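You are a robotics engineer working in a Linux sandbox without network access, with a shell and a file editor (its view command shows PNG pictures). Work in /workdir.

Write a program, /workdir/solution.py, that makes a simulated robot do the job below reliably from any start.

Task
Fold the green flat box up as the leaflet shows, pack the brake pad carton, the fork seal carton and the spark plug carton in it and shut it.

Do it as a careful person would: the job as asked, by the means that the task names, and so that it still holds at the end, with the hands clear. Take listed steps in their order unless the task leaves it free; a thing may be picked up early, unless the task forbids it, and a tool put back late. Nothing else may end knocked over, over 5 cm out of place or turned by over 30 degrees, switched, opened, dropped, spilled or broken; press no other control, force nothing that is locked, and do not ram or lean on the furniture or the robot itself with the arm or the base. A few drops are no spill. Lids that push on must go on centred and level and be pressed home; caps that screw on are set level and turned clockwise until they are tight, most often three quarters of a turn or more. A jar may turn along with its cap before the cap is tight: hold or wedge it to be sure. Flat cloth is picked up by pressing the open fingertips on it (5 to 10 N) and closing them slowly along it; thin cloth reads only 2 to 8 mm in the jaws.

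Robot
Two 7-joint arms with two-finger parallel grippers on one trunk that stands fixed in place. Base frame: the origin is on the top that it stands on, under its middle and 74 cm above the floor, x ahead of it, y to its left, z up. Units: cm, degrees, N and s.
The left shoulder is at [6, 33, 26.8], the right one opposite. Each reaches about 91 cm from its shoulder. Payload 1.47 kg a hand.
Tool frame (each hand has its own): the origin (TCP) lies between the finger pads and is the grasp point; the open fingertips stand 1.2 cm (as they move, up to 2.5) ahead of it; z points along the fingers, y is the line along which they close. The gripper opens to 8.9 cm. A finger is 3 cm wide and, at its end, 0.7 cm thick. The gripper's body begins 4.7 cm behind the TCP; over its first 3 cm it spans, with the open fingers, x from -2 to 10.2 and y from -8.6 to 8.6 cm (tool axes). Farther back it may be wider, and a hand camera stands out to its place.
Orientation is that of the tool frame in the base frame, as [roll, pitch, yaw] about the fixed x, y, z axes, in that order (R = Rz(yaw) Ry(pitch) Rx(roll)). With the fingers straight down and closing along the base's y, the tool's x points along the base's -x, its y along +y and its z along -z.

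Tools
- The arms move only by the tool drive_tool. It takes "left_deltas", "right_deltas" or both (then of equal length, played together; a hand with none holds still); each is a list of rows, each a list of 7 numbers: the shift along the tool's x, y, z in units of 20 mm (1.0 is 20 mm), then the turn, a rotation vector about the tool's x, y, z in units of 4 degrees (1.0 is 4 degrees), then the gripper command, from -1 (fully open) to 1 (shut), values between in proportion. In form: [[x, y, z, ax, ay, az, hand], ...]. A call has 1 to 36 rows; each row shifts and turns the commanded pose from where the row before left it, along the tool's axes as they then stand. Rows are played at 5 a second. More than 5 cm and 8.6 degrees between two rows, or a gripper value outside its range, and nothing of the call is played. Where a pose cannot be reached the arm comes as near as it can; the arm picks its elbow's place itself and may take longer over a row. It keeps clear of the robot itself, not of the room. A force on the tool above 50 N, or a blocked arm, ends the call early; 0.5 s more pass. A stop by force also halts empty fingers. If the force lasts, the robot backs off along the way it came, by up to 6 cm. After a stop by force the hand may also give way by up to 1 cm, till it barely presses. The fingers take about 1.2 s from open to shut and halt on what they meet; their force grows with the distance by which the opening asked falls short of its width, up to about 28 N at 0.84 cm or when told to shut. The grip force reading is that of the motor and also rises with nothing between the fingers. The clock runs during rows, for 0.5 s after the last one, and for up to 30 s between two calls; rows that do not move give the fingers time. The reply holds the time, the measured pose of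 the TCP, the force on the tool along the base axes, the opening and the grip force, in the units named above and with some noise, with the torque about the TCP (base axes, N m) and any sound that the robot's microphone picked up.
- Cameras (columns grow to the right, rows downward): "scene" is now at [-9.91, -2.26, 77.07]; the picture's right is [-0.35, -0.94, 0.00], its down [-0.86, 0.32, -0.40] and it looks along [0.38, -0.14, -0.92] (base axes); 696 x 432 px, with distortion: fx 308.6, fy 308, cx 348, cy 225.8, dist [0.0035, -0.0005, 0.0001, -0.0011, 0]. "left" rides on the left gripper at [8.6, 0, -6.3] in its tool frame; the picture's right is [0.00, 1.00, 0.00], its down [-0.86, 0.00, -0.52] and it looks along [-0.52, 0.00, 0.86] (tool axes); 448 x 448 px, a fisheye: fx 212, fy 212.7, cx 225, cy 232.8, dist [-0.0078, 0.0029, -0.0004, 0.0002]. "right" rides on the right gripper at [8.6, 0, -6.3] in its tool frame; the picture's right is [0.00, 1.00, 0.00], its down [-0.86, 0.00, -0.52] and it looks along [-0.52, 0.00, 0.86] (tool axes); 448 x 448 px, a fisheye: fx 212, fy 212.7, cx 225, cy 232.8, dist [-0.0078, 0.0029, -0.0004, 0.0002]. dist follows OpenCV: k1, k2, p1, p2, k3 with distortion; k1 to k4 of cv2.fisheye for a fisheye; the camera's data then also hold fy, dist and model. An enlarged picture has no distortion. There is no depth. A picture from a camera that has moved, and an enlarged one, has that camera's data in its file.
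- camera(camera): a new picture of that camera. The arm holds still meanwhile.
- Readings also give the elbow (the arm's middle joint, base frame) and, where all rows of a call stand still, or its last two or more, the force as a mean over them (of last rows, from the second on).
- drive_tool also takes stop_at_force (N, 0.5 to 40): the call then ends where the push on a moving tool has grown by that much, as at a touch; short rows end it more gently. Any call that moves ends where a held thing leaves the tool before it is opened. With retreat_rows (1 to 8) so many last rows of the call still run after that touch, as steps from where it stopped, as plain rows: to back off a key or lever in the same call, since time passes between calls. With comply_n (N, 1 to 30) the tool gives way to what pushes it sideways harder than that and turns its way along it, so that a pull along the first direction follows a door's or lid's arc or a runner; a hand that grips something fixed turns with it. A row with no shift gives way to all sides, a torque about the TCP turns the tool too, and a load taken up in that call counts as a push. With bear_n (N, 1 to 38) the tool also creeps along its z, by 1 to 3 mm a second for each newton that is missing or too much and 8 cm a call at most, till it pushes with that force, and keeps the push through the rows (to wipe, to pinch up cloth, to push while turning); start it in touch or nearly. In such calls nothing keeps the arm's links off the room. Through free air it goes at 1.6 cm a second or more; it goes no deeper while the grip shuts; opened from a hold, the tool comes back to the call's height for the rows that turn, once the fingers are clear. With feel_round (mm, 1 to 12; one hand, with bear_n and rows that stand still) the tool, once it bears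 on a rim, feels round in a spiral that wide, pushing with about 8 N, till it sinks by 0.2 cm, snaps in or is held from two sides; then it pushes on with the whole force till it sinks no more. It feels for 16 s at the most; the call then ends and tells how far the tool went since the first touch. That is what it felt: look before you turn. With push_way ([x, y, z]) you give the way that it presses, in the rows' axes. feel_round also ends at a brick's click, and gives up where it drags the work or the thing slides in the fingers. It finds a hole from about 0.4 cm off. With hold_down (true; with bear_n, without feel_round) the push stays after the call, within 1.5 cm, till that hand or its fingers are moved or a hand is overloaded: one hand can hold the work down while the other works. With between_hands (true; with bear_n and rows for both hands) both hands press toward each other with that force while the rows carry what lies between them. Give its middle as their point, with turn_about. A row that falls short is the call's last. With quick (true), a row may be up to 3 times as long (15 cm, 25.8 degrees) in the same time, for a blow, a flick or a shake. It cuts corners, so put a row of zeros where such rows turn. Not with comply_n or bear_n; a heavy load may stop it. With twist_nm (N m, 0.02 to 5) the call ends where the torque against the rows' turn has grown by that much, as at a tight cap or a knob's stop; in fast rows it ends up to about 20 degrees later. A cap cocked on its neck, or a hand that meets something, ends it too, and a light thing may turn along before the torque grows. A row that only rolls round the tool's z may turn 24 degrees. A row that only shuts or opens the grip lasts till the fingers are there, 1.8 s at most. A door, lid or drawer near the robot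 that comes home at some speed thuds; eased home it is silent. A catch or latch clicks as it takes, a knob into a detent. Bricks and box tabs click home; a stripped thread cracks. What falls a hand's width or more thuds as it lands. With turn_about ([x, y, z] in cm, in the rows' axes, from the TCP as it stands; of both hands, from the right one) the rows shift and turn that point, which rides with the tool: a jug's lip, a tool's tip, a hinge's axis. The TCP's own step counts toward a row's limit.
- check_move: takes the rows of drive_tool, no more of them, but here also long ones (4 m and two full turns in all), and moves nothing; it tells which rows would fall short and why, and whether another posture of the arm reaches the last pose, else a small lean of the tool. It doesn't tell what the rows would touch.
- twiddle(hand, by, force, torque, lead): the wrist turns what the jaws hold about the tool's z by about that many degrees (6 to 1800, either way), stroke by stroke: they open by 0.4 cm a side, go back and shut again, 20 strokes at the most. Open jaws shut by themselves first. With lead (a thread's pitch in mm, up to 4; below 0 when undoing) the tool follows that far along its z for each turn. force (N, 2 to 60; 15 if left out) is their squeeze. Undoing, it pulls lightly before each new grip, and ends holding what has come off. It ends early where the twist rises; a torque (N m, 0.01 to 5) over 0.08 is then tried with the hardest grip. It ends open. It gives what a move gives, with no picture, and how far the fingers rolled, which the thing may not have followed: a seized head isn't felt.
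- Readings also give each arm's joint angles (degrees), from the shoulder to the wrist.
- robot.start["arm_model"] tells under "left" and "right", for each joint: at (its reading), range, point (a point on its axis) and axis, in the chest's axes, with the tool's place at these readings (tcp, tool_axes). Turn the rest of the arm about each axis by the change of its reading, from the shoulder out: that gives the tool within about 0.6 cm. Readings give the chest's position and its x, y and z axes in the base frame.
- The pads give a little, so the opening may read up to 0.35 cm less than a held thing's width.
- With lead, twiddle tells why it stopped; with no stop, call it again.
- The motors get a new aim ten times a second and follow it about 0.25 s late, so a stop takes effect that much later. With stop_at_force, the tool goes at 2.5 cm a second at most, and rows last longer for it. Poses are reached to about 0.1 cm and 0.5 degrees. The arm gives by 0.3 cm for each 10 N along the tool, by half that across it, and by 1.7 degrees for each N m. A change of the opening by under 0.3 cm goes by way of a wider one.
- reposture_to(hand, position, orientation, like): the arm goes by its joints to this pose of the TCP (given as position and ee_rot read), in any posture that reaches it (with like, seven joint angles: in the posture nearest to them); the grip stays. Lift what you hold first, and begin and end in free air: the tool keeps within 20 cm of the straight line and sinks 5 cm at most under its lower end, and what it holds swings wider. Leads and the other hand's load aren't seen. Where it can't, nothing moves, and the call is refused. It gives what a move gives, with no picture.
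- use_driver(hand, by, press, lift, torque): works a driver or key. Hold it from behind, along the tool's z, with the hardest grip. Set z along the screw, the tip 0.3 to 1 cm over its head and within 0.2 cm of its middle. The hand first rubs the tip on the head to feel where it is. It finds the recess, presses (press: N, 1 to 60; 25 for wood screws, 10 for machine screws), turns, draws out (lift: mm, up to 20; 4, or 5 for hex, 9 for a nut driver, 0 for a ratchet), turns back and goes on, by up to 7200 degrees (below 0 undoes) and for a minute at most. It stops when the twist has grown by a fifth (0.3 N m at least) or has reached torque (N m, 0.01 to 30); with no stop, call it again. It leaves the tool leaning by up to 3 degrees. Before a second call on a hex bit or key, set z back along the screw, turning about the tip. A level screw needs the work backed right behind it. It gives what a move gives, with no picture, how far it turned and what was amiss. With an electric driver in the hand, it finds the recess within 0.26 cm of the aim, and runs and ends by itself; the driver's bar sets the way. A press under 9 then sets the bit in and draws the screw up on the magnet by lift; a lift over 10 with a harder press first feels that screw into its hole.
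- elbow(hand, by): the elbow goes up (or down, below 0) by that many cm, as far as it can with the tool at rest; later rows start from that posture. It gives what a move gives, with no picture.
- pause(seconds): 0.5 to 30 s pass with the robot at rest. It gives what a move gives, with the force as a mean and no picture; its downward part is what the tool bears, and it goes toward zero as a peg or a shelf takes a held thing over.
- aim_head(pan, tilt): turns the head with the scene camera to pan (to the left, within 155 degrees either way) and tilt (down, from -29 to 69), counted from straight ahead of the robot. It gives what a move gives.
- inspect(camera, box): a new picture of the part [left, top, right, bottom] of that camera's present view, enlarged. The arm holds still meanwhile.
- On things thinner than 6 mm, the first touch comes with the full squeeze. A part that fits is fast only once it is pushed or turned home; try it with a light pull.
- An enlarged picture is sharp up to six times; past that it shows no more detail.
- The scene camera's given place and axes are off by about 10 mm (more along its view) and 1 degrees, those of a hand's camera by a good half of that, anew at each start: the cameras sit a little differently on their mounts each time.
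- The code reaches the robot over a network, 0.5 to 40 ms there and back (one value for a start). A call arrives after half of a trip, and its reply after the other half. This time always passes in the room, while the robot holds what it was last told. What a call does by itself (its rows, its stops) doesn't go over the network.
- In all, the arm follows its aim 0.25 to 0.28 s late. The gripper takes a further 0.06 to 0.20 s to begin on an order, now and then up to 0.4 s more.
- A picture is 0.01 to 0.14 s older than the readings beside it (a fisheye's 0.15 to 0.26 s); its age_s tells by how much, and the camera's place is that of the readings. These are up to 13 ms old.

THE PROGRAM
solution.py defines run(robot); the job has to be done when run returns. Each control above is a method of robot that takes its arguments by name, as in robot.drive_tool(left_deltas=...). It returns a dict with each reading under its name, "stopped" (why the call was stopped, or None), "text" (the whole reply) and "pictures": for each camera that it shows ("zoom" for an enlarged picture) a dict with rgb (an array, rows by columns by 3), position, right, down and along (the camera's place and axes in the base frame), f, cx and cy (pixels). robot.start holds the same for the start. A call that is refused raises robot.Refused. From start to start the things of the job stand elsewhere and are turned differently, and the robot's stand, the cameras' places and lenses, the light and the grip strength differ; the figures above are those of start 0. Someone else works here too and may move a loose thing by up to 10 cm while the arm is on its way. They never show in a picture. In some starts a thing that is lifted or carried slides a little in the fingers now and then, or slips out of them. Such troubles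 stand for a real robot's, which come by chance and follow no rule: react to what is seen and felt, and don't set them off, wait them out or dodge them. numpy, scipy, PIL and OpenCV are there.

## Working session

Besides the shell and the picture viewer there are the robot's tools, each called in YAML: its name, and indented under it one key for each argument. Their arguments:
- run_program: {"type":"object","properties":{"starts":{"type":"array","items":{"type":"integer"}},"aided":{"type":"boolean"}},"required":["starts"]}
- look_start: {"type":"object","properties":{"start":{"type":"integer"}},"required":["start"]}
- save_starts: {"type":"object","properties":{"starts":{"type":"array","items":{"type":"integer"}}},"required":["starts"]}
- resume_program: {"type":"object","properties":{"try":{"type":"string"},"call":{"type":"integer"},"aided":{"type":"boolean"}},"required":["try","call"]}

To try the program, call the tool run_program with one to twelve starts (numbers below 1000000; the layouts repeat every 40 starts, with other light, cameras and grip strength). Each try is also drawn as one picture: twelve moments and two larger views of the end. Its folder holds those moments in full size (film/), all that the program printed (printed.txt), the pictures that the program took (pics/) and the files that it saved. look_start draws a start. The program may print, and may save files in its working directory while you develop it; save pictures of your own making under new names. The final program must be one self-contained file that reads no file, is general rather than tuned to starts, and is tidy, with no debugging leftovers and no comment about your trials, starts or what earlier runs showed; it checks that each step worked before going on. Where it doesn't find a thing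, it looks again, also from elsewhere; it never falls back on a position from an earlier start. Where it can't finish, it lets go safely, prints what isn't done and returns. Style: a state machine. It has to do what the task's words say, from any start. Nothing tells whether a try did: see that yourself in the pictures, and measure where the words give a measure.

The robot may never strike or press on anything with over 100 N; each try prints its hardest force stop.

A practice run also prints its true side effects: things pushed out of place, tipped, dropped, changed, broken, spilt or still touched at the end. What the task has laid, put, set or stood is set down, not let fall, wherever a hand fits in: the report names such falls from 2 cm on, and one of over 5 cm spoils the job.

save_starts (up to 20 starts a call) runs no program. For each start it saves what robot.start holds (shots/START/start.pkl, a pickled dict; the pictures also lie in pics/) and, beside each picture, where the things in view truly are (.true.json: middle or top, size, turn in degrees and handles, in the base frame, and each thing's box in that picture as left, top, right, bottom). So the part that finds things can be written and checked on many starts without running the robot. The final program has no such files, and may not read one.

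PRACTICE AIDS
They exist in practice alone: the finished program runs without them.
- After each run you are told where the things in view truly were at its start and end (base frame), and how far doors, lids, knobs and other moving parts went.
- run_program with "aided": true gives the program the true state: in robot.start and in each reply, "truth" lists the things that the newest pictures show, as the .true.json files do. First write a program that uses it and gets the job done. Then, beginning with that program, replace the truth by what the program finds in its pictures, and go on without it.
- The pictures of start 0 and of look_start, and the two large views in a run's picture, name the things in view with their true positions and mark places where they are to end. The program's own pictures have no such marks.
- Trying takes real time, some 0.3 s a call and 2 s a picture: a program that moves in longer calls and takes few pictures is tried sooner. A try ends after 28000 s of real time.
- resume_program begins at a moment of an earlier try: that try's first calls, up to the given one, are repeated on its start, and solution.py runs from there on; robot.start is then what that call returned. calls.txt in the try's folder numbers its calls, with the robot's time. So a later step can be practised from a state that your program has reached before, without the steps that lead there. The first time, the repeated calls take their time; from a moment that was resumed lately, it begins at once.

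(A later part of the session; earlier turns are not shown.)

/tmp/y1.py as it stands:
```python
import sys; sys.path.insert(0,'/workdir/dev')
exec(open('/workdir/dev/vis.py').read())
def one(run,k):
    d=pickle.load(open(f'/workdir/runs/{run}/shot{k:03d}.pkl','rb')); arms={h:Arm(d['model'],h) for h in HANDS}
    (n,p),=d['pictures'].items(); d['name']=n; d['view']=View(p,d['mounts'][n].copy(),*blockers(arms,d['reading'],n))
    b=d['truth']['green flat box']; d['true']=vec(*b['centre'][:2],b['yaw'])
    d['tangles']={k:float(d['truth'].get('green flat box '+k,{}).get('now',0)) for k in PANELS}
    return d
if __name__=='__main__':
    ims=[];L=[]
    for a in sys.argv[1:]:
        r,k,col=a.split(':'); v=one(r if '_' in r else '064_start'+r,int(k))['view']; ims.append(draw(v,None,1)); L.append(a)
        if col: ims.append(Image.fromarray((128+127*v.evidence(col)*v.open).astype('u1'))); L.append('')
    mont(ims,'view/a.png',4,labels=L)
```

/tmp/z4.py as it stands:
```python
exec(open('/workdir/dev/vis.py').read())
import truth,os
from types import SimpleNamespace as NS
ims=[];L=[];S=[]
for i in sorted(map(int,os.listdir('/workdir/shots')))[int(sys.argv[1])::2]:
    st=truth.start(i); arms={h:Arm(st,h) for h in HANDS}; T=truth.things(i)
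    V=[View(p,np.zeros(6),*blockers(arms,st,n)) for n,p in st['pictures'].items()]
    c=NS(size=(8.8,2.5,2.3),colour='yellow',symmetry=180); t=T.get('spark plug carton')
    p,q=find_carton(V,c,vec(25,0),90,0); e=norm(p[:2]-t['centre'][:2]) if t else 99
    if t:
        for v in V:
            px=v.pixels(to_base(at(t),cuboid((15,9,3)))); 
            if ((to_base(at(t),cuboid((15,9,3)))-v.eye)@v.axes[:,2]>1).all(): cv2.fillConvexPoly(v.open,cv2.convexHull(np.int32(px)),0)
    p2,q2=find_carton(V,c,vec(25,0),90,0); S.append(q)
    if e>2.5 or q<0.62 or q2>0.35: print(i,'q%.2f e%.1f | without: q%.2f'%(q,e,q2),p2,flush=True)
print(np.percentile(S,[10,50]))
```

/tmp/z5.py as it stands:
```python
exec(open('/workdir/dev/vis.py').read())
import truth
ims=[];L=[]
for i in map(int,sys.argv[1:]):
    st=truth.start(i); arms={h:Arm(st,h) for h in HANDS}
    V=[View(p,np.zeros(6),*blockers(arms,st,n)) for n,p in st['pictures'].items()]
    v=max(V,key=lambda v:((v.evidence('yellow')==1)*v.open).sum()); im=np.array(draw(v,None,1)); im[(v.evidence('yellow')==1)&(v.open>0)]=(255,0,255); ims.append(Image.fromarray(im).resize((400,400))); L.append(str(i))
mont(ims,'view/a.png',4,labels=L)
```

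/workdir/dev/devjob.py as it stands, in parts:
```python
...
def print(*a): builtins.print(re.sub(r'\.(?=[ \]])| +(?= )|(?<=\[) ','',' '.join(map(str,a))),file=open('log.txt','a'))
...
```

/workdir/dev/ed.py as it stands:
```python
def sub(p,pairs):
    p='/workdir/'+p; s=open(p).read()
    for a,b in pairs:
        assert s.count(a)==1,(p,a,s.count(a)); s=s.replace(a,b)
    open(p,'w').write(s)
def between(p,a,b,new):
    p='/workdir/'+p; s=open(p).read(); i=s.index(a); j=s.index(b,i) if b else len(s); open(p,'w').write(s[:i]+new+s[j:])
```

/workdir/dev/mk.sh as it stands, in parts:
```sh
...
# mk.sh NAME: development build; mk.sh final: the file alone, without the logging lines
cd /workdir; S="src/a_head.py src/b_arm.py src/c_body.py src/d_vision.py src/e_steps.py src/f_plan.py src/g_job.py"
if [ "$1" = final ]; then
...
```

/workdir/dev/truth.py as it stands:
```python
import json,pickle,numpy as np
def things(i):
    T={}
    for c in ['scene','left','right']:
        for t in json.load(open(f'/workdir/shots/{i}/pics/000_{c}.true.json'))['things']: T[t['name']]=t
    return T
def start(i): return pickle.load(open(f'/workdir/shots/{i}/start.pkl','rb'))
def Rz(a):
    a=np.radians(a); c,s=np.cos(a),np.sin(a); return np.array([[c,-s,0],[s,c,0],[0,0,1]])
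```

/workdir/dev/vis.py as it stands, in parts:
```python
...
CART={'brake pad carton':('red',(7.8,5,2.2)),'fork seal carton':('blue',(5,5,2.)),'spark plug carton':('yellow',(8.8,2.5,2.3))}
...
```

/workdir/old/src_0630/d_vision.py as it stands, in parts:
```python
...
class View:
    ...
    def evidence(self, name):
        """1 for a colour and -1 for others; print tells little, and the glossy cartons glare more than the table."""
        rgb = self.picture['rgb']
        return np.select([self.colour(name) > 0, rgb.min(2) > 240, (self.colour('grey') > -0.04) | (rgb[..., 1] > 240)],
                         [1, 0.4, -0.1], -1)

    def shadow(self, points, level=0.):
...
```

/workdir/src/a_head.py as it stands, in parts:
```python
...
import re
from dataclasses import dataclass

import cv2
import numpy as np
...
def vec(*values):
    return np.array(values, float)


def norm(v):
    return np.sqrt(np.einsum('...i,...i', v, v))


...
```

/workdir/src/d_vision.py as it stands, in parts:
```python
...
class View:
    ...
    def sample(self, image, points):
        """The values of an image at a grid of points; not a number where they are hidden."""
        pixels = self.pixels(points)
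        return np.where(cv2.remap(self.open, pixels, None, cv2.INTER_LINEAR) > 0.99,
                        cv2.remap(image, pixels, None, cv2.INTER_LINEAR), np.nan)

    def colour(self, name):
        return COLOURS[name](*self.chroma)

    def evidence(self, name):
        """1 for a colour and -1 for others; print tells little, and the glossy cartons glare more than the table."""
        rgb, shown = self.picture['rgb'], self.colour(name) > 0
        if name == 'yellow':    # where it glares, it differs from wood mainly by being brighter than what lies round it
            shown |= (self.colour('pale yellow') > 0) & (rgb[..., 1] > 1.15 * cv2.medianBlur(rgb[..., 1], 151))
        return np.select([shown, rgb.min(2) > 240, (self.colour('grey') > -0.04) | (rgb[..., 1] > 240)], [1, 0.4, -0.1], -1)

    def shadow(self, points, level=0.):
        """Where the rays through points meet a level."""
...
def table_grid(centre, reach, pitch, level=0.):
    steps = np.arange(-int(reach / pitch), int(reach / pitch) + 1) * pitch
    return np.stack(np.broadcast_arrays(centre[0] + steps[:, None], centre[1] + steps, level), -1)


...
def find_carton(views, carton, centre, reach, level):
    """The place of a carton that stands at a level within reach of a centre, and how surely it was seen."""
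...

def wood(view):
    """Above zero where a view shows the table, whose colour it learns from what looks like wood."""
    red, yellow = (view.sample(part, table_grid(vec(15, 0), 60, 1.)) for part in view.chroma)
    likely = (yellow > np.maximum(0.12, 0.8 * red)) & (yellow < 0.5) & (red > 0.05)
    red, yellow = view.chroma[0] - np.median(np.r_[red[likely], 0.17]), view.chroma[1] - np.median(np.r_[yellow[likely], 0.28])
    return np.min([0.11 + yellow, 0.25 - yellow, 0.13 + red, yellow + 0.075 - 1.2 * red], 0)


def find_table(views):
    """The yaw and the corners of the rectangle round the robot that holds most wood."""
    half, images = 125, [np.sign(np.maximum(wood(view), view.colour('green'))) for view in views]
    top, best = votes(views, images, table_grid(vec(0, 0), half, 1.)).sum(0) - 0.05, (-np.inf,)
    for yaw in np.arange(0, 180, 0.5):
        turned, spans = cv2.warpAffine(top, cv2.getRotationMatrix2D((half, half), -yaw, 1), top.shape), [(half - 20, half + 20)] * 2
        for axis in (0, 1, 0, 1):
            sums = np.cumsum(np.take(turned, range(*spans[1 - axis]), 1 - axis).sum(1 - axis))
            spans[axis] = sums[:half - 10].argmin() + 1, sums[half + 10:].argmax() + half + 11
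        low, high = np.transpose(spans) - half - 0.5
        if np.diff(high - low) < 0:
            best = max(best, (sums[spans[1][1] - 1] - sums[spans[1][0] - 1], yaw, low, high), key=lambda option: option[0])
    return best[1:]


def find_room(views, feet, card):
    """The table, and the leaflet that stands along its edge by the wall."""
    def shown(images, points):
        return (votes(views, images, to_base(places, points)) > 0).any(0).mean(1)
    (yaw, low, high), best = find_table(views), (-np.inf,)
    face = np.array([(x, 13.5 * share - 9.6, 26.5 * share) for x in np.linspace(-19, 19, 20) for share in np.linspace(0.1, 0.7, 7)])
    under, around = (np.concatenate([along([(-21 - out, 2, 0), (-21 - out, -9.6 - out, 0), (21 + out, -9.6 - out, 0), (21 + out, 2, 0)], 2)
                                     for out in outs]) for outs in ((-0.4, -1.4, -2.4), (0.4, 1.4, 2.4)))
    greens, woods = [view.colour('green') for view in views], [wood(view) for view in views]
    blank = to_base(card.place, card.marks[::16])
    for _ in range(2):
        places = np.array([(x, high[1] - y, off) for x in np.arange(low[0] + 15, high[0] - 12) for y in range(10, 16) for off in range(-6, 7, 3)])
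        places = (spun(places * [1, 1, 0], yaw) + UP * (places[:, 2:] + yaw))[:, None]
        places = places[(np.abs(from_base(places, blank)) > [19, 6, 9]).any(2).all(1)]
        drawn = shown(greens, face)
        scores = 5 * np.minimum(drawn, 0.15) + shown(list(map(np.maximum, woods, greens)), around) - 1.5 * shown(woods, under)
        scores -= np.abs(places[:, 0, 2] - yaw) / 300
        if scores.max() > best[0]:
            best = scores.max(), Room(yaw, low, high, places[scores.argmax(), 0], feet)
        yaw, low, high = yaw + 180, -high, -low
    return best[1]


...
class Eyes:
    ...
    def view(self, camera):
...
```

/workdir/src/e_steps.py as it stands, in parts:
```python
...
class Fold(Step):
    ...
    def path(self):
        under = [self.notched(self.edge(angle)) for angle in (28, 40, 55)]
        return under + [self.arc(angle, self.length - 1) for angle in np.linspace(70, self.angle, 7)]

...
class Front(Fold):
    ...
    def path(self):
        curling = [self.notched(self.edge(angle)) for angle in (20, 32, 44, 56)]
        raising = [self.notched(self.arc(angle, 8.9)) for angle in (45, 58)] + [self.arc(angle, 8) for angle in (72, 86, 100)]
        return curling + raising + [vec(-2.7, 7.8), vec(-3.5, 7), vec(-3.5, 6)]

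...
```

View /workdir/view/a.png

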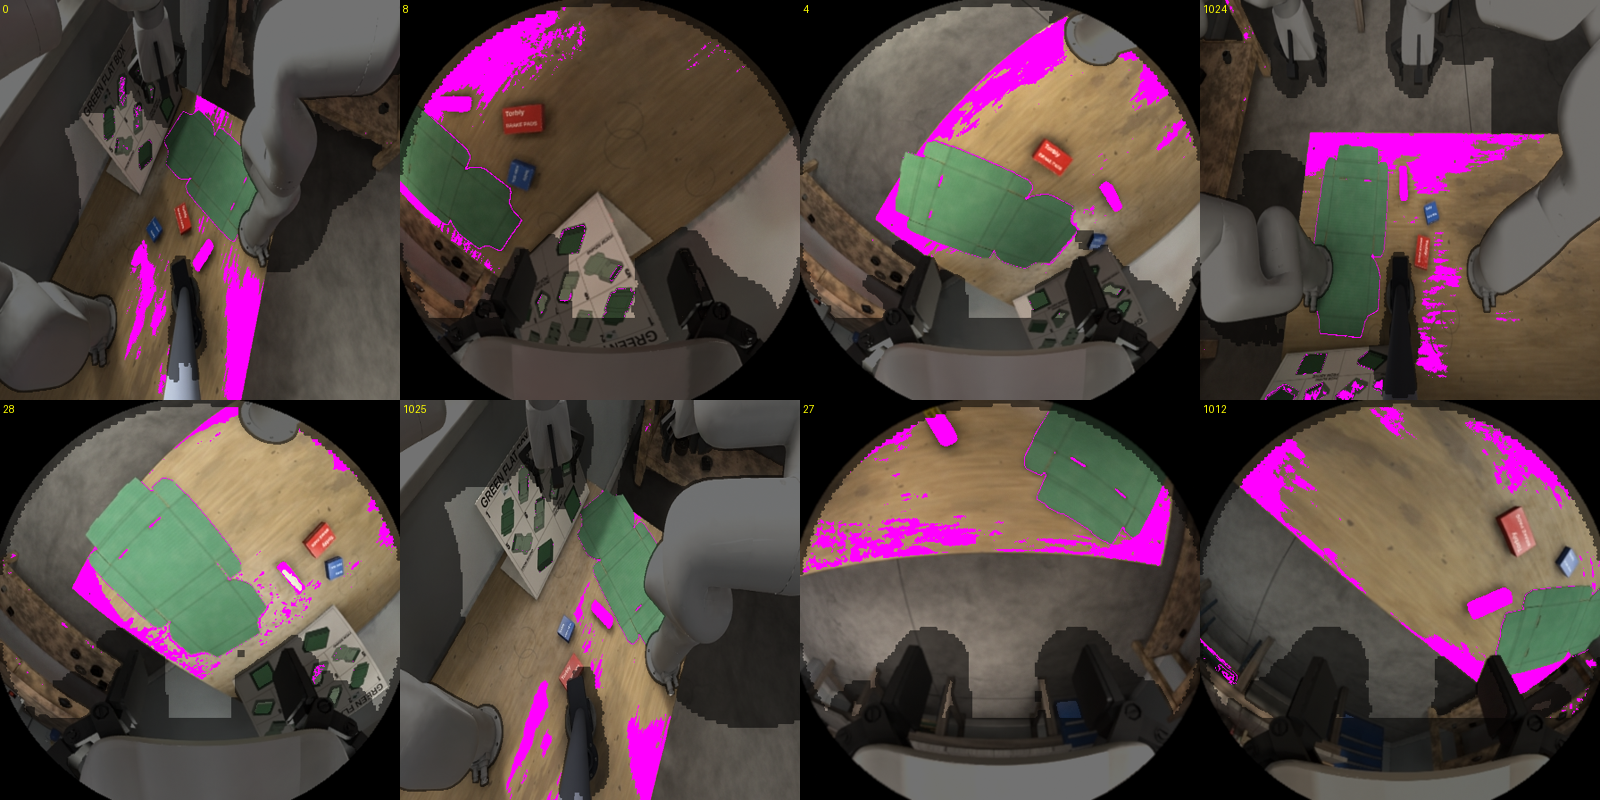

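```bash
cd /workdir; export OMP_NUM_THREADS=1; cp old/src_0630/d_vision.py src/; cat > /tmp/e1.py <<'E'
import sys; sys.path.insert(0,'/workdir/dev')
from ed import *
sub('src/d_vision.py',[('''        rgb = self.picture['rgb']
        return np.select([self.colour(name) > 0, rgb.min(2) > 240, (self.colour('grey') > -0.04) | (rgb[..., 1] > 240)],
                         [1, 0.4, -0.1], -1)
''','''        rgb, shown = self.picture['rgb'], self.colour(name) > 0
        if name == 'yellow':    # where it glares, it is only a little yellower than the wood, but brighter
            red, yellow, bright = self.against_wood
            shown |= (yellow - 2 * red > 0.09) & (yellow > -0.12) & (self.chroma[0] > -0.02) & (bright > 0.25)
        return np.select([shown, rgb.min(2) > 240, (self.colour('grey') > -0.04) | (rgb[..., 1] > 240)], [1, 0.4, -0.1], -1)
'''),
('''    def evidence(self, name):''','''    @cached_property
    def against_wood(self):
        """How much redder, yellower and brighter each pixel is than the table, as learnt from what looks like wood."""
        parts = *self.chroma, self.logs[..., 1].copy()
        red, yellow, _ = table = [self.sample(part, table_grid(vec(15, 0), 60, 1.)) for part in parts]
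        likely = (yellow > np.maximum(0.12, 0.8 * red)) & (yellow < 0.5) & (red > 0.05)
        return [part - np.median(np.r_[seen[likely], usual]) for part, seen, usual in zip(parts, table, (0.17, 0.28, 4.9))]

    def wood(self):
        """Above zero where the table shows."""
        red, yellow, _ = self.against_wood
        return np.min([0.11 + yellow, 0.25 - yellow, 0.13 + red, yellow + 0.075 - 1.2 * red], 0)

    def evidence(self, name):'''),
("np.maximum(wood(view), view","np.maximum(view.wood(), view"),("[wood(view) for view","[view.wood() for view")])
between('src/d_vision.py','def wood(view):','def find_table','')
sub('src/a_head.py',[("from dataclasses import dataclass\n","from dataclasses import dataclass\nfrom functools import cached_property\n")])
E
python /tmp/e1.py; python /tmp/z3.py 2>&1 | grep -v Warn | grep yellow; (python /tmp/z4.py 0 > /tmp/o0 & python /tmp/z4.py 1 > /tmp/o1; wait); cat /tmp/o0 /tmp/o1;  python /tmp/z5.py 0 8 4 1024 28 1025 27 1012
```

```text
20 scene yellow e-1.00 top 0.13 0.26 153 wood 0.14 0.26 153
28 scene yellow e-1.00 top 0.14 0.25 114 wood 0.14 0.22 115
1 scene yellow e-0.94 top 0.21 0.35 54 wood -0.02 0.33 55
1025 scene yellow e-0.59 top 0.16 0.33 130 wood -0.10 0.30 142
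29 scene yellow e-0.42 top 0.25 0.45 88 wood 0.24 0.36 82
28 right yellow e-0.08 top 0.01 0.12 238 wood 0.12 0.25 164
1008 right yellow e-0.06 top -0.01 -0.01 232 wood 0.10 0.18 206
37 right yellow e-0.02 top 0.04 0.17 199 wood 0.15 0.23 151
17 scene yellow e-0.02 top 0.26 0.62 56 wood 0.16 0.19 144
18 right yellow e-0.02 top 0.09 0.23 210 wood 0.17 0.21 178
2 q0.76 e55.8 | without: q0.76 [ 40.12 -78.25 135.  ]
4 q0.47 e0.5 | without: q0.00 [-20.25   2.25  -8.  ]
12 q0.46 e0.8 | without: q0.00 [ 37.62 -65.25  10.  ]
14 q0.47 e0.5 | without: q0.00 [ 13.12 -70.38  65.  ]
20 q0.53 e0.6 | without: q-0.01 [ 72.88 -14.5   12.  ]
24 q0.57 e0.6 | without: q0.00 [ 21.5 -64.5  11. ]
26 q0.54 e50.3 | without: q0.54 [ 67.38 -70.38  45.  ]
28 q0.00 e67.5 | without: q0.00 [102.25  15.    89.  ]
1002 q0.65 e39.0 | without: q0.65 [ 15.88 -49.   135.  ]
1004 q0.60 e0.4 | without: q0.00 [ 15.25  18.12 149.  ]
1008 q0.68 e14.6 | without: q0.68 [ 24.   -53.12 164.  ]
1014 q0.44 e1.0 | without: q0.00 [-47.25  -2.75  -8.  ]
1024 q0.56 e0.7 | without: q0.11 [-19.75  15.88  72.  ]
1026 q0.50 e0.5 | without: q0.00 [  8.88 -66.25 158.  ]
1028 q0.22 e1.6 | without: q0.00 [112.5 -15.5  -6. ]
1034 q0.46 e69.2 | without: q0.46 [81.38 -0.62 76.  ]
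1038 q0.76 e16.1 | without: q0.76 [ 13.38 -47.   124.  ]
[0.46 0.67]
1 q0.40 e0.5 | without: q0.02 [  5.62 -27.88 134.  ]
3 q0.76 e77.2 | without: q0.76 [109.88 -24.75 157.  ]
9 q0.41 e0.2 | without: q0.00 [ 40.5  -82.88   2.  ]
13 q0.54 e0.3 | without: q0.00 [107.25  -2.75 144.  ]
17 q0.67 e37.8 | without: q0.67 [ 13.12 -45.   112.  ]
19 q0.10 e0.4 | without: q0.00 [ 6.75 30.   94.  ]
27 q0.59 e1.9 | without: q0.00 [-13.75 -82.25  19.  ]
29 q0.49 e0.0 | without: q0.02 [10.5  21.88  1.  ]
37 q0.50 e0.2 | without: q0.00 [ 15.12 -69.88   1.  ]
1017 q0.35 e0.6 | without: q0.00 [  5.   -72.25 130.  ]
1021 q0.88 e80.8 | without: q0.88 [115.88 -20.88 164.  ]
1025 q0.44 e0.1 | without: q0.01 [81.5 27.5 88. ]
1037 q0.29 e51.6 | without: q0.29 [88.   -5.88 -2.  ]
1039 q0.78 e0.6 | without: q0.57 [69.25 10.12 86.  ]
[0.41 0.69]
```

View /workdir/view/a.png

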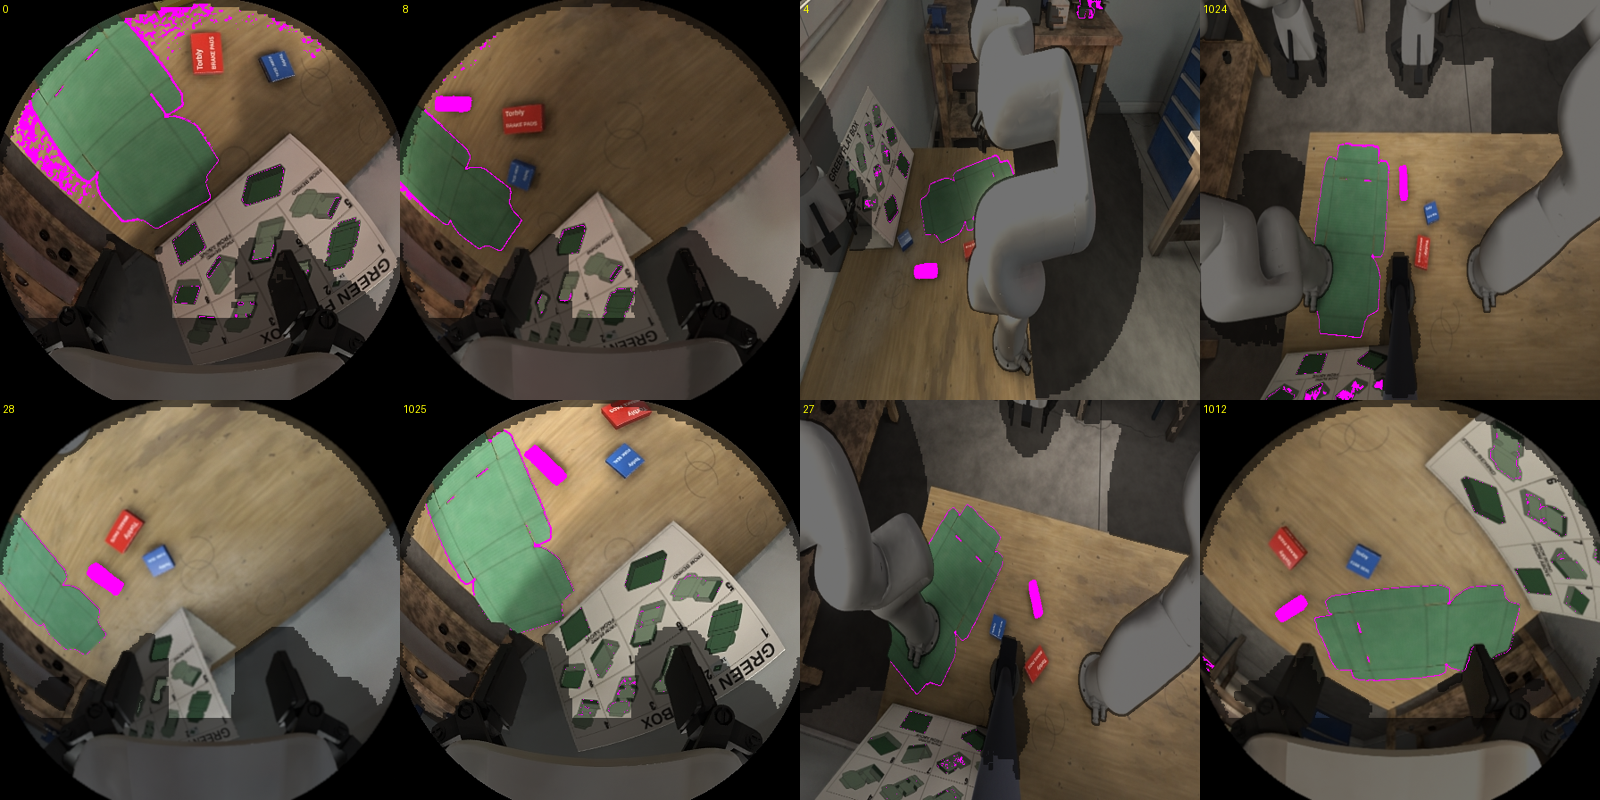

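```bash
cd /workdir; export OMP_NUM_THREADS=1; python /tmp/z5.py 2 26 1002 1008 1038 17 3 1021
```

```text
(no output)
```

View /workdir/view/a.png

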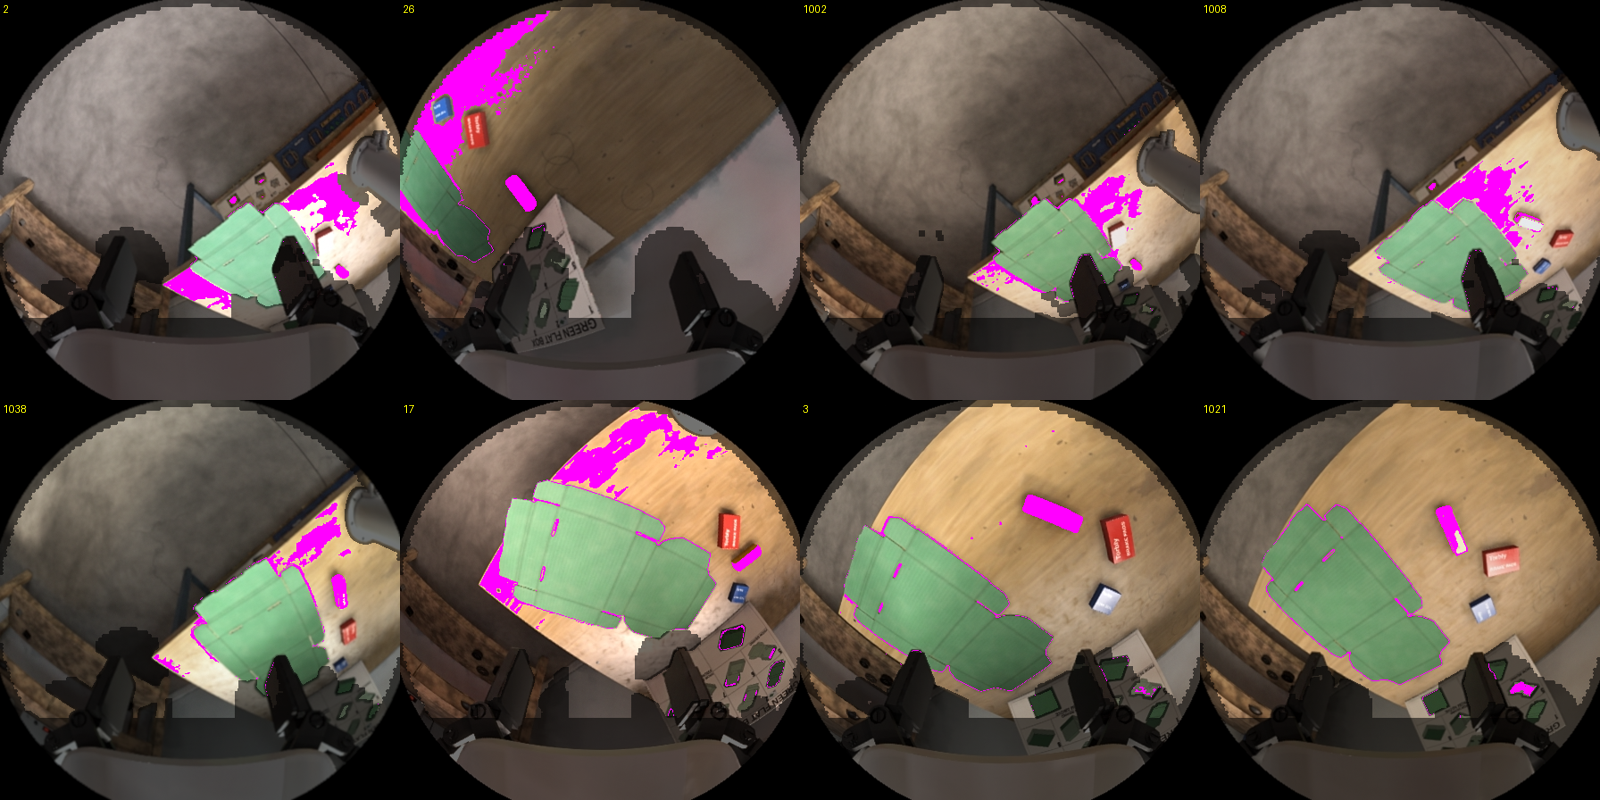

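```bash
cd /workdir; export OMP_NUM_THREADS=1; cat > /tmp/e1.py <<'E'
import sys; sys.path.insert(0,'/workdir/dev')
from ed import *
sub('src/d_vision.py',[("""            shown |= (yellow - 2 * red > 0.09) & (yellow > -0.12) & (self.chroma[0] > -0.02) & (bright > 0.25)
""","""            shown |= (yellow > np.maximum(2 * red + 0.09, -0.08)) & (red < -0.02) & (self.chroma[0] > 0.01) & (bright > 0.33)
""")])
E
python /tmp/e1.py; python /tmp/z3.py 2>&1 | grep -v Warn | grep yellow; (python /tmp/z4.py 0 > /tmp/o0 & python /tmp/z4.py 1 > /tmp/o1; wait); cat /tmp/o0 /tmp/o1 | awk '{e=substr($3,2)+0; q=substr($6,2)+0; if (e>2.5||q>0.35||NF<4) print}'
```

```text
20 scene yellow e-1.00 top 0.13 0.26 153 wood 0.14 0.26 153
28 scene yellow e-1.00 top 0.14 0.25 114 wood 0.14 0.22 115
1 scene yellow e-0.94 top 0.21 0.35 54 wood -0.02 0.33 55
1025 scene yellow e-0.59 top 0.16 0.33 130 wood -0.10 0.30 142
29 scene yellow e-0.46 top 0.25 0.45 88 wood 0.24 0.36 82
37 right yellow e-0.28 top 0.04 0.17 199 wood 0.15 0.23 151
18 right yellow e-0.20 top 0.09 0.23 210 wood 0.17 0.21 178
1021 right yellow e-0.16 top 0.05 0.31 222 wood 0.20 0.32 155
1005 right yellow e-0.14 top -0.02 0.09 239 wood 0.06 0.13 120
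1008 right yellow e-0.10 top -0.01 -0.01 232 wood 0.10 0.18 206
28 right yellow e-0.10 top 0.01 0.12 238 wood 0.12 0.25 164
30 right yellow e-0.10 top -0.02 0.10 220 wood 0.10 0.19 160
2 q0.77 e55.9 | without: q0.77 [ 40.25 -78.38 133.  ]
26 q0.52 e50.3 | without: q0.52 [ 67.38 -70.38  45.  ]
28 q0.00 e69.7 | without: q0.00 [102.25  15.    89.  ]
1002 q0.67 e38.9 | without: q0.67 [ 16. -49. 135.]
1008 q0.00 e91.2 | without: q0.00 [34.88 50.62  5.  ]
1028 q0.00 e69.3 | without: q0.00 [112.5 -15.5  -6. ]
1034 q0.46 e69.2 | without: q0.46 [81.38 -0.62 76.  ]
[0.44 0.63]
3 q0.76 e77.2 | without: q0.76 [109.88 -24.75 157.  ]
37 q0.00 e112.5 | without: q0.00 [ 15.12 -69.88   1.  ]
1021 q0.88 e80.8 | without: q0.88 [115.88 -20.88 164.  ]
1037 q0.29 e51.6 | without: q0.29 [88.   -5.88 -2.  ]
1039 q0.78 e0.5 | without: q0.57 [69.25 10.12 86.  ]
[0.29 0.69]
```

```bash
cd /workdir; export OMP_NUM_THREADS=1; cat > /tmp/e1.py <<'E'
import sys; sys.path.insert(0,'/workdir/dev')
from ed import *
sub('src/d_vision.py',[("""            shown |= (yellow > np.maximum(2 * red + 0.09, -0.08)) & (red < -0.02) & (self.chroma[0] > 0.01) & (bright > 0.33)
""","""            pale = (yellow > np.maximum(2 * red + 0.09, -0.08)) & (red < -0.02) & (self.chroma[0] > 0.01)
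            shown |= pale & (bright > 0.25) & (rgb[..., 0] < 248)
"""),("(rgb[..., 1] > 240)], [1","(rgb.max(2) > 247)], [1"),
("""        return [part - np.median(np.r_[seen[likely], usual]) for part, seen, usual in zip(parts, table, (0.17, 0.28, 4.9))]
""","""        return [part - np.percentile(np.r_[seen[likely], usual], rank)
                for part, seen, usual, rank in zip(parts, table, (0.17, 0.28, 4.9), (50, 50, 75))]
""")])
E
python /tmp/e1.py; python /tmp/z3.py 2>&1 | grep -v Warn | grep yellow; (python /tmp/z4.py 0 > /tmp/o0 & python /tmp/z4.py 1 > /tmp/o1; wait); cat /tmp/o0 /tmp/o1 | awk '{e=substr($3,2)+0; q=substr($6,2)+0; if (e>2.5||q>0.35||NF<4) print}'
cat > /tmp/z6.py <<'E'
exec(open('/tmp/y1.py').read().split("if __name__")[0])
from types import SimpleNamespace as NS
for run in sorted(glob.glob('/workdir/runs/06[45]_*')):
    run=run.split('/')[-1]; D=[one(run,k) for k in range(6)]; V=[d['view'] for d in D]; out=''
    for name,(col,size) in CART.items():
        c=NS(size=size,colour=col,symmetry=180); t=D[-1]['truth'][name]
        p,q=find_carton(V,c,D[0]['true'],55,0); out+=' %s q%.2f e%.1f'%(col,q,norm(p[:2]-t['centre'][:2]))
    print(run,out,flush=True)
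E
python /tmp/z6.py
```

```text
20 scene yellow e-1.00 top 0.13 0.26 153 wood 0.14 0.26 153
28 scene yellow e-1.00 top 0.14 0.25 114 wood 0.14 0.22 115
1 scene yellow e-0.94 top 0.21 0.35 54 wood -0.02 0.33 55
1025 scene yellow e-0.59 top 0.16 0.33 130 wood -0.10 0.30 142
18 right yellow e-0.52 top 0.09 0.23 210 wood 0.17 0.21 178
29 scene yellow e-0.46 top 0.25 0.45 88 wood 0.24 0.36 82
37 right yellow e-0.28 top 0.04 0.17 199 wood 0.15 0.23 151
1021 right yellow e-0.23 top 0.05 0.31 222 wood 0.20 0.32 155
1026 left yellow e-0.16 top 0.01 0.20 253 wood 0.18 0.24 187
1005 right yellow e-0.14 top -0.02 0.09 239 wood 0.06 0.13 120
1008 right yellow e-0.10 top -0.01 -0.01 232 wood 0.10 0.18 206
28 right yellow e-0.10 top 0.01 0.12 238 wood 0.12 0.25 164
30 right yellow e-0.10 top -0.02 0.10 220 wood 0.10 0.19 160
18 q0.00 e57.0 | without: q0.00 [-39.62 -56.    17.  ]
20 q-0.01 e49.6 | without: q-0.01 [ 72.88 -14.5   12.  ]
26 q0.60 e0.6 | without: q0.53 [ 66.   -71.75  40.  ]
28 q0.00 e68.3 | without: q0.00 [  5.62 -77.    81.  ]
1008 q0.00 e91.2 | without: q0.00 [34.88 50.62  5.  ]
1034 q0.46 e69.2 | without: q0.46 [81.38 -0.62 76.  ]
[0.1  0.62]
3 q0.76 e77.2 | without: q0.76 [109.88 -24.75 157.  ]
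37 q0.00 e43.9 | without: q0.00 [ 12.88 -67.12 152.  ]
1021 q0.88 e80.8 | without: q0.88 [115.88 -20.88 164.  ]
1037 q0.29 e51.6 | without: q0.29 [88.   -5.88 -2.  ]
1039 q0.78 e0.5 | without: q0.57 [69.25 10.12 86.  ]
[0.28 0.69]
064_start0  red q0.69 e0.7 blue q0.60 e0.8 yellow q0.56 e0.2
064_start12  red q0.49 e1.0 blue q0.66 e1.0 yellow q0.34 e1.2
064_start15  red q0.80 e0.5 blue q0.97 e0.3 yellow q0.85 e0.4
064_start2  red q0.58 e0.6 blue q0.77 e1.7 yellow q0.50 e0.6
064_start23  red q0.73 e0.8 blue q0.87 e0.8 yellow q0.74 e0.7
064_start27  red q0.64 e2.1 blue q0.91 e2.4 yellow q0.48 e2.1
064_start3  red q0.37 e0.7 blue q0.49 e1.2 yellow q0.57 e0.1
064_start7  red q0.54 e1.0 blue q0.68 e0.8 yellow q0.67 e0.9
064_start8  red q0.64 e1.4 blue q0.61 e1.2 yellow q0.56 e0.8
064_start9  red q0.46 e0.2 blue q0.44 e2.1 yellow q0.27 e1.0
065_start11  red q0.72 e0.7 blue q0.93 e0.5 yellow q0.69 e0.5
065_start12  red q0.49 e1.0 blue q0.66 e1.0 yellow q0.34 e1.2
065_start16  red q0.56 e1.1 blue q0.83 e0.8 yellow q0.50 e1.3
065_start2  red q0.59 e0.6 blue q0.77 e1.8 yellow q0.50 e0.7
065_start23  red q0.74 e0.8 blue q0.87 e0.8 yellow q0.73 e0.7
065_start24  red q0.51 e1.5 blue q0.55 e1.5 yellow q0.39 e0.7
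065_start25  red q0.80 e1.1 blue q0.66 e0.7 yellow q0.42 e0.4
065_start3  red q0.37 e0.7 blue q0.49 e1.1 yellow q0.57 e0.1
065_start33  red q0.69 e0.1 blue q0.65 e0.7 yellow q0.57 e0.3
065_start49  red q0.58 e0.5 blue q0.72 e0.2 yellow q0.30 e0.7
```

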